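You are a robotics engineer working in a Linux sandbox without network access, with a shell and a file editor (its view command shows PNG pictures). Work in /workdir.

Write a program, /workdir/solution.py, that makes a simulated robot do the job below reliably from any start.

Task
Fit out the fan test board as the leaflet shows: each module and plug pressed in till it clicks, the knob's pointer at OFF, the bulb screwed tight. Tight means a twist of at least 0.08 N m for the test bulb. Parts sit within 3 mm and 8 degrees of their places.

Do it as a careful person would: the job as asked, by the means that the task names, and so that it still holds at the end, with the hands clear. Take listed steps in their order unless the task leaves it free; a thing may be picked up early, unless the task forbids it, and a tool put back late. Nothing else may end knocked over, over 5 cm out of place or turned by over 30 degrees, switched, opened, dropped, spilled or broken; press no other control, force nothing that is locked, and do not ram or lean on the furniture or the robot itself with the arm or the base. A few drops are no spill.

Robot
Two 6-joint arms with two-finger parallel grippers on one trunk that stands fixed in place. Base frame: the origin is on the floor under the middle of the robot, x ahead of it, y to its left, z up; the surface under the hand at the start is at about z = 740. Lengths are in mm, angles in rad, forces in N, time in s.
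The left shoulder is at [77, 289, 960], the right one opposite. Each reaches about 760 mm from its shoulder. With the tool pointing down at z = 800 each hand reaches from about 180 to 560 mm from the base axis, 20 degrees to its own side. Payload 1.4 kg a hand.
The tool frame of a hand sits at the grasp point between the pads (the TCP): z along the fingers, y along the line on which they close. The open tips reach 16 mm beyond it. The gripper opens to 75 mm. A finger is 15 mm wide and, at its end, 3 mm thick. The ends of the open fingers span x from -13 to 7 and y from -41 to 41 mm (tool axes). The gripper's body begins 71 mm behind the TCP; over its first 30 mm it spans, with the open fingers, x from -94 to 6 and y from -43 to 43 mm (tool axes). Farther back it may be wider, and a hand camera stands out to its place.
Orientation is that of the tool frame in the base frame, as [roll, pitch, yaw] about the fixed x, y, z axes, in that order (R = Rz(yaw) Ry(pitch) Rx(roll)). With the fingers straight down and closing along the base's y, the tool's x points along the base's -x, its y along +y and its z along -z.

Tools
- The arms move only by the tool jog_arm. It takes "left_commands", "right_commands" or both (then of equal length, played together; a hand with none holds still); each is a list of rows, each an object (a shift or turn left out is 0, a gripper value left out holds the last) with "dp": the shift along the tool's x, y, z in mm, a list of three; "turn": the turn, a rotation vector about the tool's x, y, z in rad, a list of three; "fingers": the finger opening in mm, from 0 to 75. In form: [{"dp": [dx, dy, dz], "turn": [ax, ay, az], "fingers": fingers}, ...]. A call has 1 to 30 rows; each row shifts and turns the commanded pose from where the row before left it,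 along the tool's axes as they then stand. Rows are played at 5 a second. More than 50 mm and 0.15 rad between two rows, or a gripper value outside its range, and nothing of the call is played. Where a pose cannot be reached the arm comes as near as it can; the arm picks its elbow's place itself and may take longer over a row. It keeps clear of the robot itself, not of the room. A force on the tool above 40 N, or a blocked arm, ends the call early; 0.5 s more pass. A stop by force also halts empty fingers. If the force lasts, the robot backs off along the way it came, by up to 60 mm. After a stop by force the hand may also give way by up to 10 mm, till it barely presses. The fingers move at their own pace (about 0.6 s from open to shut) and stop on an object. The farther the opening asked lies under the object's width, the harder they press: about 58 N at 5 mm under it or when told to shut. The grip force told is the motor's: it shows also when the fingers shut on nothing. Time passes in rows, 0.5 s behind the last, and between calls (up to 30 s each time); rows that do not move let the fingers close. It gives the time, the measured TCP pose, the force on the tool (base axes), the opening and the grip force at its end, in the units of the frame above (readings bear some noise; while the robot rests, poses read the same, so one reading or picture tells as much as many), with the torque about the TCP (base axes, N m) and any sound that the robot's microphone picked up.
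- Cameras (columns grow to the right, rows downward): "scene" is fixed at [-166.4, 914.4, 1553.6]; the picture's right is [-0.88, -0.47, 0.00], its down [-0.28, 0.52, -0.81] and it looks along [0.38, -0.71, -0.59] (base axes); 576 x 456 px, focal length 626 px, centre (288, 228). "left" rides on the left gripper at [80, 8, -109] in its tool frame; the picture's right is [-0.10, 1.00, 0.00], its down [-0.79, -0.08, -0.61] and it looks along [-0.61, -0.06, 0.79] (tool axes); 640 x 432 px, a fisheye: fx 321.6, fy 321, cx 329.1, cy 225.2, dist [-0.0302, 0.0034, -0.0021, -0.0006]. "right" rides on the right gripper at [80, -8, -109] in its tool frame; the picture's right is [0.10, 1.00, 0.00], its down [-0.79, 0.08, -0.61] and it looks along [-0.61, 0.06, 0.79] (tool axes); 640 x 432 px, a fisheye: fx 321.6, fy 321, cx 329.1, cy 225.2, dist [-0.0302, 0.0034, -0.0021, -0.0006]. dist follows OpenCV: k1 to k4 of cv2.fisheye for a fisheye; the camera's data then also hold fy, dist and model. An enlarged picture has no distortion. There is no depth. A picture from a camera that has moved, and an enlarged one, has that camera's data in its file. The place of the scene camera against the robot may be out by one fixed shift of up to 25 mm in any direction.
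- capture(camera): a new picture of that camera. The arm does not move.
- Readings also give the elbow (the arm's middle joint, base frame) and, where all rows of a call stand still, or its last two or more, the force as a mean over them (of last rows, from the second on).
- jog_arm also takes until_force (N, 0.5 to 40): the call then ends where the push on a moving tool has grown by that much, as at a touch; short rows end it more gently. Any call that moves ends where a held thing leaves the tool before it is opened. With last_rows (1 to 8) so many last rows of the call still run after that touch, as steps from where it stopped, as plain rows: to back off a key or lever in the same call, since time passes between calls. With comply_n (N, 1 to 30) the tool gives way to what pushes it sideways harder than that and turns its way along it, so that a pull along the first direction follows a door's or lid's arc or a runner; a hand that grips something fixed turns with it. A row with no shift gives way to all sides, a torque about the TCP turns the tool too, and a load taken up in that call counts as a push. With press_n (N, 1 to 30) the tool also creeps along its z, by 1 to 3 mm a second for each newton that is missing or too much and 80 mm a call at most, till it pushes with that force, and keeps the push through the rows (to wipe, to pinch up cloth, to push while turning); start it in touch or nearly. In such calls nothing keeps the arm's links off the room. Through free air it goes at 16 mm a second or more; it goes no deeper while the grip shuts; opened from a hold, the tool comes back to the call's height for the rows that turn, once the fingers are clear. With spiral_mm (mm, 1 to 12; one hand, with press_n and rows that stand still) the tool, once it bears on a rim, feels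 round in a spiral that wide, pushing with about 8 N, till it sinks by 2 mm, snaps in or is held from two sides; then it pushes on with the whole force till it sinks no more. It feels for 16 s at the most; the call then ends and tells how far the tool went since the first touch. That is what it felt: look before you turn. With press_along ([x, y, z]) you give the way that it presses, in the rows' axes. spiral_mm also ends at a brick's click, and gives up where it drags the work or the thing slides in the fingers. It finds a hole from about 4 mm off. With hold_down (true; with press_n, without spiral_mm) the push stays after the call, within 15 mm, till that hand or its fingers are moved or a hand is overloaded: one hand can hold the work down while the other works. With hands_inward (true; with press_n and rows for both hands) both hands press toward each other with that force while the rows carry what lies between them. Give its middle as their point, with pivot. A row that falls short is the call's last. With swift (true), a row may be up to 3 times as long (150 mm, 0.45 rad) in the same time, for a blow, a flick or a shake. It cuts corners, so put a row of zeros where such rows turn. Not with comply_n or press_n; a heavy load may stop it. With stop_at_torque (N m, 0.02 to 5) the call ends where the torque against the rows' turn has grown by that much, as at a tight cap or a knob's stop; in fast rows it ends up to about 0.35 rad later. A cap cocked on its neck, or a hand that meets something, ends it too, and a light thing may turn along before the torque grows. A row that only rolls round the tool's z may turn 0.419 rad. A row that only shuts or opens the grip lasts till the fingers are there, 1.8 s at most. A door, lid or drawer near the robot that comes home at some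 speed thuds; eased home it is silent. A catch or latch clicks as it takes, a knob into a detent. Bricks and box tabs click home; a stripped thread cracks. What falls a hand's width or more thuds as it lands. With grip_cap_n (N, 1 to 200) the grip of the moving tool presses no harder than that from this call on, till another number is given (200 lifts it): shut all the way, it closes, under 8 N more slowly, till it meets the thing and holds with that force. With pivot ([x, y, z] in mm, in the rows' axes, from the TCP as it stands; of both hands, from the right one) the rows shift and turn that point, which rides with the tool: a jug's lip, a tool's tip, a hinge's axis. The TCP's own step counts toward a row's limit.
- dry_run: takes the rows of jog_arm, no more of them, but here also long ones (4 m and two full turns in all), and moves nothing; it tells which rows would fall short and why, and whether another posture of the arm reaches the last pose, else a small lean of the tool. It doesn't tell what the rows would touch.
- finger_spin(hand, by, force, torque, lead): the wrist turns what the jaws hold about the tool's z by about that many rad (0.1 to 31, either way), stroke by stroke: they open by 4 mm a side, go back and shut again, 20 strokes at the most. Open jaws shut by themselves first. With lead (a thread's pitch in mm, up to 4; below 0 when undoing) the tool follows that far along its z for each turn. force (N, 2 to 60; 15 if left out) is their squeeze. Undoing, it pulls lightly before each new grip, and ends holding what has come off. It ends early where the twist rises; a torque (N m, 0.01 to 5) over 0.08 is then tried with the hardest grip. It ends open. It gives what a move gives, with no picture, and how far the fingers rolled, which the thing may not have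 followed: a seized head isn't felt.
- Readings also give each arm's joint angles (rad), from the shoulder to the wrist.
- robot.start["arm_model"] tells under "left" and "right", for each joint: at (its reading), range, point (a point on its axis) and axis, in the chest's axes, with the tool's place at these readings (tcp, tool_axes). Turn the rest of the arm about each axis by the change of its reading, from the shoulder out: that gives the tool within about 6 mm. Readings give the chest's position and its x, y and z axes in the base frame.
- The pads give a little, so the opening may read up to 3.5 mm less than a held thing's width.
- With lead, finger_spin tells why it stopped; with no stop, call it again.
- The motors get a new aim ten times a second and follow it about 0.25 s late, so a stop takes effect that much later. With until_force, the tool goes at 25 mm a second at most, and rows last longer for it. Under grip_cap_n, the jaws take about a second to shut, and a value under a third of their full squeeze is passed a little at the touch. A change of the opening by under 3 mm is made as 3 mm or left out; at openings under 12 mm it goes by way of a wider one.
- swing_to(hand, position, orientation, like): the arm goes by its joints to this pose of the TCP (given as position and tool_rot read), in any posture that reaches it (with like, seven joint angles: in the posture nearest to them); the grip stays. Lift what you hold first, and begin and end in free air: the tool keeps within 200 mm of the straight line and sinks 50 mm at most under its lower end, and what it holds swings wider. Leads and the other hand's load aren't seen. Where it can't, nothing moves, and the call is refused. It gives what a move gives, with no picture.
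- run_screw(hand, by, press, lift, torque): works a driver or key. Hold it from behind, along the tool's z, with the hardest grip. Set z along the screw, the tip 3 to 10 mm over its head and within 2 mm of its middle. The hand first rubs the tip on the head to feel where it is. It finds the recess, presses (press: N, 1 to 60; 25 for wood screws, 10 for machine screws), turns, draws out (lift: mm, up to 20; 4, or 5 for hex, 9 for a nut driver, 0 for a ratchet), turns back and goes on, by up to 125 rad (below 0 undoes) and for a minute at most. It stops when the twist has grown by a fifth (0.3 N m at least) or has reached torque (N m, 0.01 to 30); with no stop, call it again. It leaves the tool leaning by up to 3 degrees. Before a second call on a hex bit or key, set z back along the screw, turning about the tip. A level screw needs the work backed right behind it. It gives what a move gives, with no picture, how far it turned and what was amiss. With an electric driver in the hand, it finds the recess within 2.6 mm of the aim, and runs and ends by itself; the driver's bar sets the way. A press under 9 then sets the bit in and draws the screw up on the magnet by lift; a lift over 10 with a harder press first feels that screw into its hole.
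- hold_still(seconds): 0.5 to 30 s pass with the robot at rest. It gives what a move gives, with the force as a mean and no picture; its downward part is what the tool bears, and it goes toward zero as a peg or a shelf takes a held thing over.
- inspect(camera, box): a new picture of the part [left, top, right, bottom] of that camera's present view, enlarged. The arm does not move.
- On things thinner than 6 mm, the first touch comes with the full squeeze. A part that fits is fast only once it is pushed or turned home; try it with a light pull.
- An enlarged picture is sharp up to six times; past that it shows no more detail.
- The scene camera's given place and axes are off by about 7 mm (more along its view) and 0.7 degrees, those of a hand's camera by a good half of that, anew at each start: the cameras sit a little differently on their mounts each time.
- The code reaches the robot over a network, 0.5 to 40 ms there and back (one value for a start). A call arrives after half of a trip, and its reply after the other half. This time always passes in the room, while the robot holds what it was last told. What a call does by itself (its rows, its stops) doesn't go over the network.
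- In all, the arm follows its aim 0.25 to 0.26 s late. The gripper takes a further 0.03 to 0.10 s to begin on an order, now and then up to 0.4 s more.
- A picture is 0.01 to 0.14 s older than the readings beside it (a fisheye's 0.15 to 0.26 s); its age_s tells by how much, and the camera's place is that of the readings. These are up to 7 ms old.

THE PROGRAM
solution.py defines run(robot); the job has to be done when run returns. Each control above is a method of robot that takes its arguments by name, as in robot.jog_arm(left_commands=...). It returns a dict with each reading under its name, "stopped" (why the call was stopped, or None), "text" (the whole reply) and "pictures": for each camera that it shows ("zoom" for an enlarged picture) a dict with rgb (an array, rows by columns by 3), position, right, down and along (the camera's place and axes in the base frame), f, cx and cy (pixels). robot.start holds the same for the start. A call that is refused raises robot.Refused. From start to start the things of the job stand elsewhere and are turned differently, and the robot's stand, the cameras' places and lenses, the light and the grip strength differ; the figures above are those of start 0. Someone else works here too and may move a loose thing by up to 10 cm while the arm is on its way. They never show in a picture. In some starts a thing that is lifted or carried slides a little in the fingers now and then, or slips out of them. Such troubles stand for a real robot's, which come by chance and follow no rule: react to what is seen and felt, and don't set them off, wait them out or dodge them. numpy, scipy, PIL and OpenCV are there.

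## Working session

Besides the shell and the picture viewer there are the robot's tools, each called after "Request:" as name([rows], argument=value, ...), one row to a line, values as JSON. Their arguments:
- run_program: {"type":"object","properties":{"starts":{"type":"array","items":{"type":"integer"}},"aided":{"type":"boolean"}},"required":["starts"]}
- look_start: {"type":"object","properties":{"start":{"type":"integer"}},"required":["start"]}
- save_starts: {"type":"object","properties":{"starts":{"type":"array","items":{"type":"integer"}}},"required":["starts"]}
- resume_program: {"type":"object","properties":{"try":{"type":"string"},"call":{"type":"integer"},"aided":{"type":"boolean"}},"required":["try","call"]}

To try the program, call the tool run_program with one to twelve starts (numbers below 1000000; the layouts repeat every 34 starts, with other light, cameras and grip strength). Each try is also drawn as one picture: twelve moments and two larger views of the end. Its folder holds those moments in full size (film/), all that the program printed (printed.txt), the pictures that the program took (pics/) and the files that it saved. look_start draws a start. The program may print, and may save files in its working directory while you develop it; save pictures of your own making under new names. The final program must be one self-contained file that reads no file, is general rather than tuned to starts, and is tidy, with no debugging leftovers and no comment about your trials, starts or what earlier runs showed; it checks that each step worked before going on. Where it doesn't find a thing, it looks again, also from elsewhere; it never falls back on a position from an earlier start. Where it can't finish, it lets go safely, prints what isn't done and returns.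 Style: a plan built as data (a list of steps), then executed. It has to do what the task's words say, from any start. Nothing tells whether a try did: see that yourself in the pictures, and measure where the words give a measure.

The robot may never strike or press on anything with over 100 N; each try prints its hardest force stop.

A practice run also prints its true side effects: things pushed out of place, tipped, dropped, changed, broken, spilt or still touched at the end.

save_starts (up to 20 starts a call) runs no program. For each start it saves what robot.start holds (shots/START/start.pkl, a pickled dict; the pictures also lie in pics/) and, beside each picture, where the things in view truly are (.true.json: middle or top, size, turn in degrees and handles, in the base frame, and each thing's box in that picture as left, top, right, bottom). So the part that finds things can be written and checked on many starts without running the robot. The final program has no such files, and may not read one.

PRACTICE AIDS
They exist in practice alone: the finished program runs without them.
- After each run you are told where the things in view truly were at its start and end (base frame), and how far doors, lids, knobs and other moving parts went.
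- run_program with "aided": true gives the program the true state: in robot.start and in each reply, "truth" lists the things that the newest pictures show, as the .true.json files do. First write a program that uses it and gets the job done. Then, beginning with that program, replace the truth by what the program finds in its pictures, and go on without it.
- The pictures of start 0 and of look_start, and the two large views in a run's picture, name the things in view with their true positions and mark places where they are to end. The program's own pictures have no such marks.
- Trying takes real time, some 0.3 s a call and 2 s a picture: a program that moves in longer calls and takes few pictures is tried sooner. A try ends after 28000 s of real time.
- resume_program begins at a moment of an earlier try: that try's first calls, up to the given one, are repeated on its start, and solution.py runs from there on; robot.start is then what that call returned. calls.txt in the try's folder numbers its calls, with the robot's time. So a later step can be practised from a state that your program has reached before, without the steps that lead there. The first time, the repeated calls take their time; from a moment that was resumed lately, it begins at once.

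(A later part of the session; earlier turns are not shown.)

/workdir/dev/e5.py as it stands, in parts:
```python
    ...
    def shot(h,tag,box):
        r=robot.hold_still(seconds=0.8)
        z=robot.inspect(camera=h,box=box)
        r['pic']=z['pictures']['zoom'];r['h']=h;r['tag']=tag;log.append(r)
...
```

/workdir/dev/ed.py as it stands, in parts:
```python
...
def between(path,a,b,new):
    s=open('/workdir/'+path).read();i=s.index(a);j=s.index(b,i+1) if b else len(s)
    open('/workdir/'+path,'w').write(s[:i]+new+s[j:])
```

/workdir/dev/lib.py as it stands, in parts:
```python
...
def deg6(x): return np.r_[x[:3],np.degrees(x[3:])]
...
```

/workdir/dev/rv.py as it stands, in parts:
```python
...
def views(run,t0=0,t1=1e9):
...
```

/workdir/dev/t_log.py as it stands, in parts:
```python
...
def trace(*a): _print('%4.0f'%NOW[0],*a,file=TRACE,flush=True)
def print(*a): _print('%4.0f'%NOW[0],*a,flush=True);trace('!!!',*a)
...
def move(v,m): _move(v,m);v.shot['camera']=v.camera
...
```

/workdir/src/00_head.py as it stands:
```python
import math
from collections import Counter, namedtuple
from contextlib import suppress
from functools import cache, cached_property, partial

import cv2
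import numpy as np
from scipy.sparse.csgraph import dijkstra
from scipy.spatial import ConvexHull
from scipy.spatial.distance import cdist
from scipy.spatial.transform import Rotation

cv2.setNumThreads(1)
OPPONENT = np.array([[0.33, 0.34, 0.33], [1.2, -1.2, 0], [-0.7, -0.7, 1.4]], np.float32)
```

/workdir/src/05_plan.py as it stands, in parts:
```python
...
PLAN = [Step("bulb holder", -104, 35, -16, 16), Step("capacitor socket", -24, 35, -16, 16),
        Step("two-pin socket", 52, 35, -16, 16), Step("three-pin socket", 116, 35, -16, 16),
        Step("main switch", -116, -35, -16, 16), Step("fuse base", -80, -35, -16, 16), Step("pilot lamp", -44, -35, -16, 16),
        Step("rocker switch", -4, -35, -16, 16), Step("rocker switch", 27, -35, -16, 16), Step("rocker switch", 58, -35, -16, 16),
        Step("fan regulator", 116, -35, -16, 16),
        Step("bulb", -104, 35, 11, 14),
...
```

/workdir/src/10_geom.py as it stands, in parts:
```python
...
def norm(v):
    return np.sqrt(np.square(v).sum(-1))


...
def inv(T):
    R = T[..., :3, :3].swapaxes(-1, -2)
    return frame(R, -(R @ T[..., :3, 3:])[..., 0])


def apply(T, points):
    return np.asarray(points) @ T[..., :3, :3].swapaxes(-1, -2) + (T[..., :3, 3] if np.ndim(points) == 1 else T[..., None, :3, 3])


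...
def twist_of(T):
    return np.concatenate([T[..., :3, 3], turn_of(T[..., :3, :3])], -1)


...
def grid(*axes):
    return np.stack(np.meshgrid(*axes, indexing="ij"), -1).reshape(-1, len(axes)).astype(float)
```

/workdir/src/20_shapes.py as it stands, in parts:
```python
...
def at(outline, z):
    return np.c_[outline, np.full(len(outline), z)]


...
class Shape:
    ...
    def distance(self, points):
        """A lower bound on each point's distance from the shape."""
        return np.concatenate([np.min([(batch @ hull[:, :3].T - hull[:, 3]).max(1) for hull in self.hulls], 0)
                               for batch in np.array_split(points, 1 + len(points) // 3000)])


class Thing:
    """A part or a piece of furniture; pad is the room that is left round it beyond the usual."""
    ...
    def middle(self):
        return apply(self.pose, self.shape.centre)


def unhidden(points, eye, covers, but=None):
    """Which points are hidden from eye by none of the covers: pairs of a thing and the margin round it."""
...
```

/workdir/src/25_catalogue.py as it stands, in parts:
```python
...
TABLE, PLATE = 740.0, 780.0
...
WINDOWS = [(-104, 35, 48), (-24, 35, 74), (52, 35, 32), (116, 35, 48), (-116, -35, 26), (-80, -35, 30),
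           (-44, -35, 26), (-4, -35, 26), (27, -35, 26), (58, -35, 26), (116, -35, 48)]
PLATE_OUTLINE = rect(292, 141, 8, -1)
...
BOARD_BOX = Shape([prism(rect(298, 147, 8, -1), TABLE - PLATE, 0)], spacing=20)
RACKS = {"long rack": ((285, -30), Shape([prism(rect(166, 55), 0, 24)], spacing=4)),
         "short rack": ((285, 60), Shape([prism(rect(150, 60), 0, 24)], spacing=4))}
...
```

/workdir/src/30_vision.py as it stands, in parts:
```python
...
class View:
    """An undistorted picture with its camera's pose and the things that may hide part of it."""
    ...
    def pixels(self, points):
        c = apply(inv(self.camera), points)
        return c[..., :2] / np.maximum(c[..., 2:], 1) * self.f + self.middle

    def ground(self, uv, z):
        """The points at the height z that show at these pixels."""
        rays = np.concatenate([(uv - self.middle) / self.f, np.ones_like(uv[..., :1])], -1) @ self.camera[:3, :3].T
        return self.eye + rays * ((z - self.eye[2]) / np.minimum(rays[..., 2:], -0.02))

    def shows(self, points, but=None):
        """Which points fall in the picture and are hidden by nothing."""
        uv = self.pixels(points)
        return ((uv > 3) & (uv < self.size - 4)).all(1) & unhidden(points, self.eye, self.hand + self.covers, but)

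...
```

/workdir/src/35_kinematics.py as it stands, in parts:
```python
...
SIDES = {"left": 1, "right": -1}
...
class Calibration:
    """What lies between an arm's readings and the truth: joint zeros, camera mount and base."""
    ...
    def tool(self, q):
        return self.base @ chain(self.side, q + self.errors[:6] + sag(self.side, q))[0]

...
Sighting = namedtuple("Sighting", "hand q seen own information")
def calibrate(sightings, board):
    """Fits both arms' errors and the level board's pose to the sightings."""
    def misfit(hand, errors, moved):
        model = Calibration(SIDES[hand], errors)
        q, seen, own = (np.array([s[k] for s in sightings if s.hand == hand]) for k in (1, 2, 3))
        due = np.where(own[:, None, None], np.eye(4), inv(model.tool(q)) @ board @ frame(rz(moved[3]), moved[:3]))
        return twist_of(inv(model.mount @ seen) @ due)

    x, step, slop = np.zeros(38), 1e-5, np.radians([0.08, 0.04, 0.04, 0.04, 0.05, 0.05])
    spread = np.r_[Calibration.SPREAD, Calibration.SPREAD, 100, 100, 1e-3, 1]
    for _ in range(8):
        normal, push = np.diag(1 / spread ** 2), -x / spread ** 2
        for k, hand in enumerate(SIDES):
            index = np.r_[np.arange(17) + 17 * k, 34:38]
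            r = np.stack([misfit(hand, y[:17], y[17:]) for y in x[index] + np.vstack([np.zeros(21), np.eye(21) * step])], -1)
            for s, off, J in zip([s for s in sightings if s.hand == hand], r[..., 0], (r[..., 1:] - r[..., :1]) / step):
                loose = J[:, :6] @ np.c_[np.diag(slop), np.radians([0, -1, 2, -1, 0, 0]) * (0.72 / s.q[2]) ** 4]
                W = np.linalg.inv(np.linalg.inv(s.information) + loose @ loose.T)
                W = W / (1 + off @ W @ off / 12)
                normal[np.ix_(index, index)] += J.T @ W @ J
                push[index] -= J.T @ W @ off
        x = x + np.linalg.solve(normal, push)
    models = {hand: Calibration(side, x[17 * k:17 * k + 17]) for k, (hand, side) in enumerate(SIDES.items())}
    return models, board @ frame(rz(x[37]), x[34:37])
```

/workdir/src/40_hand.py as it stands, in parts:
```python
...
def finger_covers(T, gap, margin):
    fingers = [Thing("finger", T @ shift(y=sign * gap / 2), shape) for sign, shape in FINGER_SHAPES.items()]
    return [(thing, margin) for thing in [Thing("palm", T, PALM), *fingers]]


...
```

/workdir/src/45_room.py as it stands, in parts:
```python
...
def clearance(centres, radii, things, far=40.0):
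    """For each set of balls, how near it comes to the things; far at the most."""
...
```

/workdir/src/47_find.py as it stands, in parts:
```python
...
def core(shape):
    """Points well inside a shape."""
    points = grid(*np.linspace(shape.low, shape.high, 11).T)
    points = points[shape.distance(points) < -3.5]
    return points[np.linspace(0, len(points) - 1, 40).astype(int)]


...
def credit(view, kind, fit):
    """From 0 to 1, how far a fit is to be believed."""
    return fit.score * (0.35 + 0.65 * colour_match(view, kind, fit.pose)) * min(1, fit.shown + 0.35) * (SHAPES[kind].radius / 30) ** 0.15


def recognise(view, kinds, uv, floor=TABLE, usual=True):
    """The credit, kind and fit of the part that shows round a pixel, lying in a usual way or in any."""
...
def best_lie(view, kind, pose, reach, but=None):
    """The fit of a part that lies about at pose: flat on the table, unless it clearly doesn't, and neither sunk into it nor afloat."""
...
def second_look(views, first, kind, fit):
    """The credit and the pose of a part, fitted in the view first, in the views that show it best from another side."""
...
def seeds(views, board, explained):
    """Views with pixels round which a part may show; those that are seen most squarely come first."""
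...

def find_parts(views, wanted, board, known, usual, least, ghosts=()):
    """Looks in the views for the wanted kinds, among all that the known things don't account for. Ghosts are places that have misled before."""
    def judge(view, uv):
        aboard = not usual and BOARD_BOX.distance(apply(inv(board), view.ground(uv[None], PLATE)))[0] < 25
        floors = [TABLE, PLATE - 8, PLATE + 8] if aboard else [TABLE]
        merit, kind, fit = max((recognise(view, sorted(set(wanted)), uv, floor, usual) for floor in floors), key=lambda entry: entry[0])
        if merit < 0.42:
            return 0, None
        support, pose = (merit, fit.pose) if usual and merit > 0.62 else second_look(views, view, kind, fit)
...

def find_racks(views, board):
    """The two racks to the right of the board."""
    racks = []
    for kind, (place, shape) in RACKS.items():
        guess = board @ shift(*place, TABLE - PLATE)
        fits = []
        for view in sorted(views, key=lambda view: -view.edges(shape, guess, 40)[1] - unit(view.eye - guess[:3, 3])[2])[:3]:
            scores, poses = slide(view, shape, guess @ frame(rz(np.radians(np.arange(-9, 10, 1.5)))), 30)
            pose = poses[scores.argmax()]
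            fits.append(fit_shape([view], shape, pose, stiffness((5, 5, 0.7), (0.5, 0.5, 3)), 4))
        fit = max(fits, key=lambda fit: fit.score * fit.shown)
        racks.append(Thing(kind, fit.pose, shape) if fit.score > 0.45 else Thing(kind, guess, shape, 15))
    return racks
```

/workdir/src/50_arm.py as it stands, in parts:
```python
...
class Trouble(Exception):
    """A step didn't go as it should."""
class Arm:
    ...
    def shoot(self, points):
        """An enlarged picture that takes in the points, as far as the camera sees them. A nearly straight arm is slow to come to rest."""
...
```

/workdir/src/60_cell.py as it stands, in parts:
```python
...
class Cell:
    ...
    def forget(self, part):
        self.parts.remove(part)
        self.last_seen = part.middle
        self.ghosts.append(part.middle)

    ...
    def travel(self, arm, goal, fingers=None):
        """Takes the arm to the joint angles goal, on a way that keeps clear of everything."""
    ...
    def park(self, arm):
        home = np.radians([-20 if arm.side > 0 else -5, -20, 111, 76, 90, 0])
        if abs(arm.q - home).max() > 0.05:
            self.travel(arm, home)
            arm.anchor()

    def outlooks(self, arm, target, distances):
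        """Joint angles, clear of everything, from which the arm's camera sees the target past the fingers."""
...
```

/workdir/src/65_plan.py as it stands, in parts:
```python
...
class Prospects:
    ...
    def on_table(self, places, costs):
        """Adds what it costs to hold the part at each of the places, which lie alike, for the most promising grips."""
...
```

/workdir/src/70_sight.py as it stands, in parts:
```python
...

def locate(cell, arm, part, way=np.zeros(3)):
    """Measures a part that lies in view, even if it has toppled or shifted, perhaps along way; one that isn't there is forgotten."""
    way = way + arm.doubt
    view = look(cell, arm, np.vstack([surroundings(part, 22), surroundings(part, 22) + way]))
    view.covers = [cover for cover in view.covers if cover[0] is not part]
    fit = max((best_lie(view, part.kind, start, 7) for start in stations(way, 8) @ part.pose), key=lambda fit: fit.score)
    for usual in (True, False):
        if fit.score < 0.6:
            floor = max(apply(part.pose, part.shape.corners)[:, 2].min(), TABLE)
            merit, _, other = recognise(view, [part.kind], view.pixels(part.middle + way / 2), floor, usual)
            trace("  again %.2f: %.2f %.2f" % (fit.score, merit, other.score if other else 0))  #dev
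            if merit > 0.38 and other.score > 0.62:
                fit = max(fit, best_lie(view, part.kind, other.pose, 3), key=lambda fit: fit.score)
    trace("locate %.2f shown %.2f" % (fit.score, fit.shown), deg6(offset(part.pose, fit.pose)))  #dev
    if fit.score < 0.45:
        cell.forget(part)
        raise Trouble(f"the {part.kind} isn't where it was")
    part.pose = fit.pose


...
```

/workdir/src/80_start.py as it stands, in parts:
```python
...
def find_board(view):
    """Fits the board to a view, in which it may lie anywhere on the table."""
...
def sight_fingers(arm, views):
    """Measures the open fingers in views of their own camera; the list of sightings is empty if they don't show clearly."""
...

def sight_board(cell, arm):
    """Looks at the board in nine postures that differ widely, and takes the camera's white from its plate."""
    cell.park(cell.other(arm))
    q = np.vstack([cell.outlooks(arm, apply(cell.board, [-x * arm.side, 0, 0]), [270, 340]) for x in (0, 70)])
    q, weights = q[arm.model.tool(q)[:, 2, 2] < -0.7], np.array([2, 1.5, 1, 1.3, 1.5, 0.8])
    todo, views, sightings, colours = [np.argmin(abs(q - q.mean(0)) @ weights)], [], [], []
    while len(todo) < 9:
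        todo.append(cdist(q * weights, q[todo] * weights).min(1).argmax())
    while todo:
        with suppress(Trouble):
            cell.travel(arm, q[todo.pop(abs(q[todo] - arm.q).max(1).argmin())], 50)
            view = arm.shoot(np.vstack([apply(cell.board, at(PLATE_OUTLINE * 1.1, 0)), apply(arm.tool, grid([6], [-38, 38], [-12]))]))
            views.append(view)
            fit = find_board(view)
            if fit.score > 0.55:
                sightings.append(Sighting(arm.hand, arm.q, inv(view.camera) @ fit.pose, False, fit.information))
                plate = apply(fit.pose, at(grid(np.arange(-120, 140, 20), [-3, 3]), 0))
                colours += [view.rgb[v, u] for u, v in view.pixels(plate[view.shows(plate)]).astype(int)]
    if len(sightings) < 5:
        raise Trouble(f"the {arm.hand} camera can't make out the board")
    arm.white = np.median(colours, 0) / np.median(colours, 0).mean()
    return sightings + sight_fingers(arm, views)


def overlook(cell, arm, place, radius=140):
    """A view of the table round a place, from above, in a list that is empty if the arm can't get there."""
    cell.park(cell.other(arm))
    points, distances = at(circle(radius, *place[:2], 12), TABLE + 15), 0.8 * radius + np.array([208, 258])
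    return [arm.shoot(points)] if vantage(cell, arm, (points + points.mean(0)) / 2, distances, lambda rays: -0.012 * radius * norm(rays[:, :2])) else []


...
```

```bash
cd /workdir; for f in dev/[a-z][0-9]*.py; do echo "$f: $(head -1 $f | cut -c1-110)"; done | grep -v "from dev" ; grep -ln "take_stock\|find_parts" dev/*.py; ls runs | tail -40 | tr '\n' ' '; df -h . | tail -1
```

```text
dev/a3.py: import sys; sys.path.insert(0,'/workdir/dev')
dev/a3b.py: import sys; sys.path.insert(0,'/workdir/dev')
dev/c10.py: """did the arm move between the last reply and the picture?"""
dev/c11.py: """drift of an arm after its last reply, seen in the other arm's next reply"""
dev/c7.py: """calibration shots of a run: score, joints, residual"""
dev/c8.py: """posterior spread of the calibration at a stretched posture"""
dev/c9.py: """joint-space residual of every shot that shows the board"""
dev/d10.py: """replay locate on logged hover views"""
dev/d11.py: """RUN t0 t1 kind..: replay of a search"""
dev/d12.py: """replay locate: RUN t kind"""
dev/d8.py: """detection on logged runs; with F also false-positive test"""
dev/e1.py: """end views of a run, cropped on the board"""
dev/e2.py: def run(robot):
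dev/e3.py: def run(robot):
dev/e4.py: def viewpose(h,tgt,az,el,dist):
dev/e5.py: def run(robot):
dev/e6.py: def run(robot):
dev/g6.py: """planner-level test of tumbled parts: LAYOUTS(comma) [kind..]"""
dev/h1.py: """replay of in-hand fits; usage: RUN.. ; caches nothing"""
dev/h2.py: """first in-hand fits: score at the planned grip and of the best slip"""
dev/k1.py: """knob crops with overlay: RUN t0 t1 ..."""
dev/k2.py: """knob dims"""
dev/k3.py: """knob turn replay"""
dev/k4.py: """RUN kind t..: crops with fitted overlay of the nearest such part (pose as believed after the shot)"""
dev/k5.py: """RUN t0 t1 x y z: crops round a fixed point in all views that show it"""
dev/m1.py: import resource
dev/m2.py: def mem(tag):
dev/p1.py: from lib import *
dev/p2.py: from p1 import *
dev/p3.py: from dim import *
dev/p4.py: from dim import *
dev/p5.py: from dim import *
dev/s1.py: import pickle,sys,numpy as np
dev/s7.py: import sys,re,glob,numpy as np
dev/v10.py: """RUN t..: full views with the believed things drawn in"""
dev/v9.py: """RUN t0 t1 [kind]: crops round the held (or named) part, with the pose believed before the shot and the one 
dev/x1.py: def extra(robot,arms,board,log):
dev/d11.py
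dev/d3.py
dev/d8.py
dev/d9.py
dev/m1.py
036_start2 036_start21 036_start23 036_start24 036_start25 036_start5 036_start7 037_start12 037_start18 037_start19 037_start21 037_start24 037_start5 038_start22 038_start35 038_start37 038_start39 038_start40 038_start41 038_start42 038_start47 038_start48 038_start51 039_start19 039_start22 039_start26 039_start48 039_start7 040_start34 040_start36 040_start38 040_start43 040_start44 040_start45 040_start46 040_start49 040_start50 040_start52 040_start53 040_start54 /dev/vda        252G   11G   71G  14% /
```

```bash
cd /workdir; cat dev/d8.py dev/d12.py; ls shots | tr '\n' ' '; cat dev/c7.py | head -20
```

```text
"""detection on logged runs; with F also false-positive test"""
from dev.rv import *
ALL=[s.kind for s in PLAN]
FP='F' in sys.argv
for run in [a for a in sys.argv[1:] if a!='F']:
    L,V=survey_views(run);b=L['board'];t=time.time();known=furniture(b)+find_racks(V,b);F=[]
    for usual in (True,False):
        w=list((Counter(ALL)-Counter(t.kind for t in F)).elements())
        if w: F+=find_parts(V,w,b,known+F,usual,.5)
    print(np.min([apply(inv(b),f.middle)[:2] for f in F],0),np.max([apply(inv(b),f.middle)[:2] for f in F],0));print(run,len(F),'%.0fs'%(time.time()-t),[(f.kind,int(np.degrees(np.arccos(min(1,f.pose[2,2])))),round(apply(f.pose,f.shape.corners)[:,2].min()-TABLE,1)) for f in F if f.pose[2,2]<.9998 or abs(apply(f.pose,f.shape.corners)[:,2].min()-TABLE)>2.5])
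    if FP:
        for k in ('three-pin plug','knob','fuse carrier','capacitor','rocker switch'):
            t=time.time();G=find_parts(V,[k],b,known+F,False,.46);print('   FP',k,len(G),'%.0fs'%(time.time()-t))
"""replay locate: RUN t kind"""
from dev.rv import *
np.set_printoptions(precision=1,suppress=True,linewidth=170)
run=sys.argv[1]
for t in map(float,sys.argv[3:]):
    L,V=views(run,t-.6,t+.6);v=V[0];m=v.shot;b=L['board']
    class C: pass
    c=C();c.parts=[Thing(k,p) for k,p in m['parts']];c.forget=lambda p:None
    fixed=furniture(b)+[Thing(n,p,RACKS[n][1]) for n,p in L['racks']]
    part=min((p for p in c.parts if p.kind==sys.argv[2]),key=lambda p:norm(v.pixels(p.middle)-v.size/2))
    a=C();a.side=SIDES[m['hand']];a.q=m['q'];a.doubt=Arm.doubt.fget(a)
    v.covers=[(t,.4) for t in c.parts]+[(t,-3.5 if t.kind in RACKS else -.6) for t in fixed if t.kind=='board' or t.kind in RACKS]
    import dev.lib as D;D.look=lambda *x:v
    print(t,a.doubt)
    try: locate(c,a,part)
    except Trouble as e: print(e)
    if os.environ.get('SHOW'):
        p0=Thing(part.kind,min((p for k,p in m['parts'] if k==part.kind),key=lambda p:norm(p[:3,3]-part.middle)))
        ims=[draw(v,[(part.shape,p0.pose)],crop=420,scale=1)]
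        for usual in (True,False):
            merit,_,o=recognise(v,[part.kind],v.pixels(p0.middle+a.doubt/2),TABLE,usual)
            if o:
                P=Thing(part.kind,o.pose);f=best_lie(v,part.kind,o.pose,3);Q=Thing(part.kind,f.pose)
                print(usual,'%.2f'%o.score,P.middle,o.pose[:3,2],apply(o.pose,P.shape.corners)[:,2].min(),'refit %.2f'%f.score,Q.middle,f.pose[:3,2],apply(f.pose,P.shape.corners)[:,2].min())
                ims+=[draw(v,[(part.shape,o.pose)],crop=420),draw(v,[(part.shape,f.pose)],crop=420)]
        print(p0.middle,p0.pose[:3,2]);cv2.imwrite('tmp/m%d.png'%t,np.hstack(ims))
0 1 10 11 12 13 14 15 16 17 18 19 2 3 4 5 6 7 8 9 """calibration shots of a run: score, joints, residual"""
from dev.rv import *
np.set_printoptions(precision=1,suppress=True,linewidth=170)
for run in sys.argv[1:]:
    L,V=views(run,0,92);b=L['board'];print(run)
    for v in V[1:]:
        m=v.shot;M=Calibration(SIDES[m['hand']],L['errors'][m['hand']]);f=find_board(v);seen=inv(v.camera)@f.pose
        r=twist_of(inv(b)@M.tool(m['q'])@M.mount@seen)
        print('%3.0f'%m['time'],m['hand'][0],'%.2f/%.2f'%(f.score,f.shown),np.degrees(m['q']).round(0),np.r_[r[:3],np.degrees(r[3:])])
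```

```bash
cd /workdir; grep -h " board 0" runs/03[58]_*/trace.txt runs/040_*/trace.txt | awk '{print $3}' | sort | uniq -c | head -5; cat > dev/_e.py <<'E'
from dev.ed import *
between('src/80_start.py','def sight_board(cell, arm):','def overlook(','''def board_sightings(cell, arm, shots):
    """Finds the board in shots, each of joint angles and a view; what the first finds tell of the arm's errors helps with the rest."""
    models, best = [Calibration(arm.side, math.radians(wrist) * np.eye(17)[3]) for wrist in (0, -5, 5)], {}
    for _ in range(3):
        for model, (q, view) in product(models, shots):
            view.move(model.tool(q) @ model.mount @ inv(view.camera))
            fit = find_board(view)
            if fit.score > best.get(view, [0.55])[0]:
                best[view] = fit.score, Sighting(arm.hand, q, inv(view.camera) @ fit.pose, False, fit.information)
        trace("sightings", ["%.2f" % best.get(view, [0])[0] for _, view in shots])  #dev
        sightings = {view: sighting for view, (_, sighting) in best.items()}
        models = [calibrate(sightings.values(), cell.board)[0][arm.hand]]
    return sightings


def sight_board(cell, arm):
    """Looks at the board in nine postures that differ widely, and takes the camera's white from its plate."""
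    cell.park(cell.other(arm))
    q = np.vstack([cell.outlooks(arm, apply(cell.board, [-x * arm.side, 0, 0]), [270, 340]) for x in (0, 70)])
    q, weights = q[arm.model.tool(q)[:, 2, 2] < -0.7], np.array([2, 1.5, 1, 1.3, 1.5, 0.8])
    todo, shots, colours = [np.argmin(abs(q - q.mean(0)) @ weights)], [], []
    while len(todo) < 9:
        todo.append(cdist(q * weights, q[todo] * weights).min(1).argmax())
    while todo:
        with suppress(Trouble):
            cell.travel(arm, q[todo.pop(abs(q[todo] - arm.q).max(1).argmin())], 50)
            view = arm.shoot(np.vstack([apply(cell.board, at(PLATE_OUTLINE * 1.1, 0)), apply(arm.tool, grid([6], [-38, 38], [-12]))]))
            shots.append((arm.q, view))
    sightings = board_sightings(cell, arm, shots)
    if len(sightings) < 5:
        raise Trouble(f"the {arm.hand} camera can't make out the board")
    for view, sighting in sightings.items():
        plate = apply(view.camera @ sighting.seen, at(grid(np.arange(-120, 140, 20), [-3, 3]), 0))
        colours += [view.rgb[v, u] for u, v in view.pixels(plate[view.shows(plate)]).astype(int)]
    arm.white = np.median(colours, 0) / np.median(colours, 0).mean()
    return [*sightings.values(), *sight_fingers(arm, [view for _, view in shots])]


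''')
sub('src/00_head.py','from functools import cache, cached_property, partial\n','from functools import cache, cached_property, partial\nfrom itertools import product\n')
sub('src/35_kinematics.py','''        for k, hand in enumerate(SIDES):
            index = np.r_[np.arange(17) + 17 * k, 34:38]
''','''        for hand in sorted({s.hand for s in sightings}):
            index = np.r_[np.arange(17) + 17 * list(SIDES).index(hand), 34:38]
''')
between('src/47_find.py','def find_parts(views, wanted','def find_racks(','''def overlaps(part, things):
    return clearance(apply(part.pose, core(part.shape)), 0, things) < -3


def let_into(board, point):
    """Whether a part round this point would lie on the board's plate or in one of its windows."""
    x, y, z = apply(inv(board), point)
    return z > 6 or z > -4 and any(abs(x - a) < width / 2 + 4 and abs(y - b) < 26 for a, b, width in WINDOWS)


def find_parts(views, kinds, board, known, usual, least, ghosts=()):
    """Looks in the views for parts of these kinds, among all that the known things don't account for.

    Of two finds in one place, the later one ousts the earlier if it is clearly better. Ghosts are places that have misled before.
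    """
    def judge(view, uv):
        aboard = not usual and BOARD_BOX.distance(apply(inv(board), view.ground(uv[None], PLATE)))[0] < 25
        floors = [TABLE, PLATE - 8, PLATE + 8] if aboard else [TABLE]
        merit, kind, fit = max((recognise(view, sorted(wanted), uv, floor, usual) for floor in floors), key=lambda entry: entry[0])
        if merit < 0.42:
            return 0, None
        support, pose = (merit, fit.pose) if usual and merit > 0.62 else second_look(views, view, kind, fit)
        fit = best_lie(view, kind, pose, 3)
        part = Thing(kind, fit.pose)
        merit = (credit(view, kind, fit) + support) / 2 - 0.06 * sum(norm(part.middle - ghost) < 20 for ghost in ghosts)
        hollow = [*RACKS, "beam"] + ["board"] * bool(let_into(board, part.middle))
        free = not overlaps(part, [t for t in known if t.kind not in hollow] + [t for t in found if found[t] > merit - 0.08])
        borne = on_table(board, part.middle, -3) and clearance(apply(part.pose, part.shape.corners), 0, [*known, *found]) < 9
        trace("  seen", kind, "%.2f %.2f" % (merit, support), part.middle.round(), fit.pose[2, 2].round(2), free, borne) if 0.45 < merit < 0.62 or merit > 0.45 and not (free and borne) else 0  #dev
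        return merit * free * borne, part

    found, wanted, results = {}, Counter(kinds), {}
    solid = [t for t in known if t.kind not in ("table", "wall", "beam")]
    for view in views:
        view.covers = [(t, -1.0) for t in solid]
    places = seeds(views, board, [t for t in solid if t.kind not in RACKS and (usual or t.kind != "board")])
    for enough, (n, (view, uv)) in product(np.arange(0.62, least - 0.001, -0.04), enumerate(places)):
        if wanted and unhidden(view.ground(uv[None], TABLE), view.eye, [(t, 3) for t in found])[0]:
            if n not in results or results[n][0] > enough or results[n][1] and results[n][1].kind not in wanted:
                results[n] = judge(view, uv)
            merit, part = results[n]
            if merit > enough:
                for ousted in [t for t in found if overlaps(part, [t])]:
                    trace("  ousted", ousted.kind, "%.2f by" % found[ousted], part.kind, "%.2f" % merit)  #dev
                    del found[ousted]
                    results.clear()
                found[part] = merit
                wanted = Counter(kinds) - Counter(t.kind for t in found)
                for other in views:
                    other.covers = [(t, -1.0) for t in solid] + [(t, 0.5) for t in found]
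    return list(found)


''')
sub('src/70_sight.py','''def locate(cell, arm, part''','''def unmask(cell, view, part, fit):
    """Puts the list of parts right if one that fits badly is clearly of another kind."""
    kinds = sorted({step.kind for step in PLAN[len(cell.fitted):]} - {part.kind})
    merit, kind, other = recognise(view, kinds, view.pixels(part.middle))
    trace("  other kind", kind, "%.2f against %.2f" % (merit, credit(view, part.kind, fit)))  #dev
    if merit > max(credit(view, part.kind, fit) + 0.1, 0.6) and overlaps(Thing(kind, other.pose), [part]):
        cell.parts[cell.parts.index(part)] = Thing(kind, other.pose)
        raise Trouble(f"what seemed to be the {part.kind} is the {kind}")


def locate(cell, arm, part''')
sub('src/70_sight.py','''    if fit.score < 0.45:
        cell.forget(part)
''','''    if fit.score < 0.62:
        unmask(cell, view, part, fit)
    if fit.score < 0.45:
        cell.forget(part)
''')
E
python3 -m dev._e
cat > dev/b2.py <<'E'
"""replay of the board sightings: RUN.."""
from dev.rv import *
for run in sys.argv[1:]:
    L,V=views(run,0,130);V=[v for v in V if not v.shot['parts']][1:19]
    class C: pass
    c=C();c.board=L['board'];S=[];print(run)
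    for h in SIDES:
        a=C();a.hand=h;a.side=SIDES[h];M=Calibration(a.side);shots=[]
        for v in V:
            if v.shot['hand']==h:
                T=M.tool(v.shot['q']);w=View(dict(rgb=v.rgb,f=v.f,cx=v.middle[0]+.5,cy=v.middle[1]+.5),T@M.mount,finger_covers(T,v.shot['gap'],1.),np.ones(3));shots.append((v.shot['q'],w))
        t=time.time();S+=board_sightings(c,a,shots).values()
    models,b=calibrate(S,c.board);R=np.array([twist_of(inv(b)@models[s.hand].tool(s.q)@models[s.hand].mount@s.seen) for s in S])
    print('  %.0fs'%(time.time()-t),len(S),'rms',deg6(R.std(0)),b[:2,3].round(1),[np.degrees(m.errors[:6]).round(1) for m in models.values()])
E
python3 -m dev.b2 040_start52 040_start45 040_start34 038_start22
sed -i 's/c=C();c.parts=\[Thing(k,p) for k,p in m\[.parts.\]\];/&c.fitted=[0]*int(os.environ.get("N",0));/' dev/d12.py; N=7 python3 -m dev.d12 040_start45 "rocker switch" 492 541; python3 -m dev.d8 040_start45
```

```text
      1 0.58
      1 0.81
      1 0.82
      2 0.83
      2 0.84
040_start52
sightings ['0.82', '0.90', '0.86', '0.82', '0.87', '0.92', '0.87', '0.88', '0.87']
sightings ['0.82', '0.90', '0.86', '0.82', '0.87', '0.92', '0.87', '0.88', '0.87']
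sightings ['0.82', '0.90', '0.86', '0.82', '0.87', '0.92', '0.87', '0.88', '0.87']
sightings ['0.90', '0.78', '0.88', '0.91', '0.86', '0.83', '0.88', '0.85', '0.85']
sightings ['0.90', '0.79', '0.88', '0.91', '0.86', '0.83', '0.88', '0.85', '0.85']
sightings ['0.90', '0.79', '0.88', '0.91', '0.86', '0.83', '0.88', '0.85', '0.85']
  7s 18 rms [0.49 0.62 0.3  0.14 0.08 0.07] [473.3   8.8] [array([ 2.2, -0.1, -0.3, -2.3, -0.4,  0.9]), array([-2.3,  0.5,  0.1,  4.7,  1. , -2.2])]
040_start45
sightings ['0.81', '0.89', '0.81', '0.78', '0.88', '0.94', '0.87', '0.89', '0.86']
sightings ['0.81', '0.89', '0.81', '0.78', '0.88', '0.94', '0.87', '0.89', '0.86']
sightings ['0.81', '0.89', '0.81', '0.78', '0.88', '0.94', '0.87', '0.89', '0.86']
sightings ['0.77', '0.88', '0.81', '0.85', '0.90', '0.86', '0.89', '0.86', '0.87']
sightings ['0.77', '0.88', '0.81', '0.85', '0.90', '0.86', '0.89', '0.86', '0.87']
sightings ['0.77', '0.88', '0.81', '0.85', '0.90', '0.86', '0.89', '0.86', '0.87']
  8s 18 rms [0.6  0.42 0.3  0.11 0.08 0.1 ] [422.4  22.2] [array([ 0.2,  0.3,  0.2, -0.3, -2.2,  0.6]), array([-0.9,  0.3, -0. ,  2.1, -1. , -0.3])]
040_start34
sightings ['0.83', '0.92', '0.87', '0.86', '0.87', '0.89', '0.85', '0.79', '0.87']
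sightings ['0.83', '0.92', '0.87', '0.86', '0.87', '0.89', '0.85', '0.79', '0.87']
sightings ['0.83', '0.92', '0.87', '0.86', '0.87', '0.89', '0.85', '0.79', '0.87']
sightings ['0.92', '0.80', '0.88', '0.89', '0.92', '0.86', '0.88', '0.85', '0.87']
sightings ['0.92', '0.80', '0.88', '0.89', '0.92', '0.86', '0.88', '0.85', '0.87']
sightings ['0.92', '0.80', '0.88', '0.89', '0.92', '0.86', '0.88', '0.85', '0.87']
  8s 18 rms [0.44 0.23 0.27 0.09 0.08 0.07] [477.1  24.7] [array([ 0.9,  0.1, -0.2, -0.6,  1.3,  1.9]), array([-0.5,  0.3,  0.2,  0.4, -0.3,  0.3])]
038_start22
sightings ['0.82', '0.87', '0.92', '0.90', '0.90', '0.87', '0.87', '0.81', '0.87']
sightings ['0.82', '0.87', '0.92', '0.90', '0.90', '0.87', '0.87', '0.81', '0.87']
sightings ['0.82', '0.87', '0.92', '0.90', '0.90', '0.87', '0.87', '0.81', '0.87']
sightings ['0.80', '0.77', '0.83', '0.81', '0.75', '0.84', '0.83', '0.84', '0.85']
sightings ['0.80', '0.77', '0.83', '0.81', '0.75', '0.84', '0.83', '0.84', '0.85']
sightings ['0.80', '0.77', '0.83', '0.81', '0.75', '0.84', '0.83', '0.84', '0.85']
  8s 18 rms [0.4  0.49 0.28 0.07 0.06 0.07] [582.   82.9] [array([-0.9,  0.5,  0.2, -0.5, -1.3,  3.2]), array([ 1.4,  0.1, -0.3, -2.7,  1.7,  0. ])]
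492.0 [0. 0. 0.]
  again 0.31: 0.52 0.55
  again 0.31: 0.50 0.52
locate 0.31 shown 1.00 [ 0.6 -0.6  0.5 -0.1  0.2  0.2]
  other kind fan regulator 0.85 against 0.31
what seemed to be the rocker switch is the fan regulator
541.0 [0. 0. 0.]
  again 0.56: 0.52 0.56
  again 0.56: 0.48 0.50
locate 0.56 shown 1.00 [ 1.1 -1.   1.2  0.  -0.2 -0.3]
  other kind fan regulator 0.84 against 0.52
what seemed to be the rocker switch is the fan regulator
  seen rocker switch 0.62 0.62 [325.  39. 756.] 1.0 True True
  ousted rocker switch 0.68 by fan regulator 0.82
  seen fuse base 0.59 0.59 [277. 114. 754.] 1.0 True True
  seen knob 0.60 0.59 [ 389. -151.  749.] 1.0 True True
  seen knob 0.58 0.61 [ 390. -151.  750.] 1.0 True True
  seen knob 0.59 0.61 [ 389. -151.  749.] 1.0 True True
  seen knob 0.60 0.62 [ 389. -151.  749.] 1.0 True True
  seen knob 0.60 0.59 [ 389. -151.  749.] 1.0 True True
[-276.59 -203.17] [391.27 195.06]
040_start45 18 6s [('capacitor', 89, np.float64(1.4)), ('capacitor', 89, np.float64(0.5)), ('fuse carrier', 90, np.float64(-0.5))]
```

```bash
cd /workdir && ls && cat build.sh && wc -l src/*.py && ls dev runs | head -150
```

```text
__pycache__
build.sh
dev
kin0.py
mont.py
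pics
runs
shots
snap
snap.sh
solution.py
src
start0
t.sh
tab.py
tmp
#!/bin/sh
cd /workdir; cat src/[0-9]*.py "$@" > solution.py; python3 -m py_compile solution.py
    16 src/00_head.py
    13 src/05_plan.py
    94 src/10_geom.py
   130 src/20_shapes.py
   114 src/25_catalogue.py
   125 src/30_vision.py
   123 src/35_kinematics.py
    71 src/40_hand.py
    54 src/45_room.py
   263 src/47_find.py
   231 src/50_arm.py
    44 src/55_grasp.py
    87 src/60_cell.py
   163 src/62_fetch.py
   188 src/65_plan.py
   165 src/70_sight.py
   187 src/75_hands.py
   187 src/77_fit.py
   144 src/80_start.py
   150 src/90_main.py
  2549 total
dev:
_e.py
_t.py
a3.py
a3b.py
b1.py
b2.py
ba.py
c1.py
c10.py
c11.py
c12.py
c2.py
c7.py
c8.py
c9.py
d1.py
d10.py
d11.py
d12.py
d2.py
d3.py
d4.py
d5.py
d6.py
d7.py
d8.py
d9.py
dim.py
e1.py
e2.py
e3.py
e4.py
e5.py
e6.py
ed.py
err.py
err2.py
err2b.py
err3.py
err3b.py
err4.py
err5.py
f1.py
f2.py
f3.py
f4.py
f5.py
f6.py
fake.py
g1.py
g2.py
g3.py
g4.py
g5.py
g6.py
g7.py
g8.py
h1.py
h2.py
j1.py
j2.py
j3.py
j4.py
j5.py
j6.py
k1.py
k2.py
k3.py
k4.py
k5.py
kin.py
lib.py
m1.py
m2.py
n1.py
n2.py
o1.py
o2.py
o3.py
o4.py
p1.py
p2.py
p3.py
p4.py
p5.py
quads.py
r1.py
rect.py
rv.py
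s1.py
s2.py
s3.py
s4.py
s5.py
s6.py
s7.py
s8.py
t_chaos.py
t_go.py
t_log.py
t_resume.py
t_survey.py
t_x1.py
t_x10.py
t_x11.py
t_x12.py
t_x2.py
t_x3.py
t_x4.py
t_x5.py
t_x6.py
t_x7.py
t_x8.py
t_x9.py
t_y1.py
t_z1.py
v1.py
v10.py
v2.py
v9.py
w1.py
w2.py
w3.py
w4.py
x1.py

runs:
002_start0
003_start0
004_start0
004_start2
004_start5
005_start0
005_start2
006_start0
007_start0
008_start0
009_start0
009_start2
010_start15
010_start3
011_start0
011_start1
011_start10
011_start12
011_start14
011_start15
011_start18
011_start5
```

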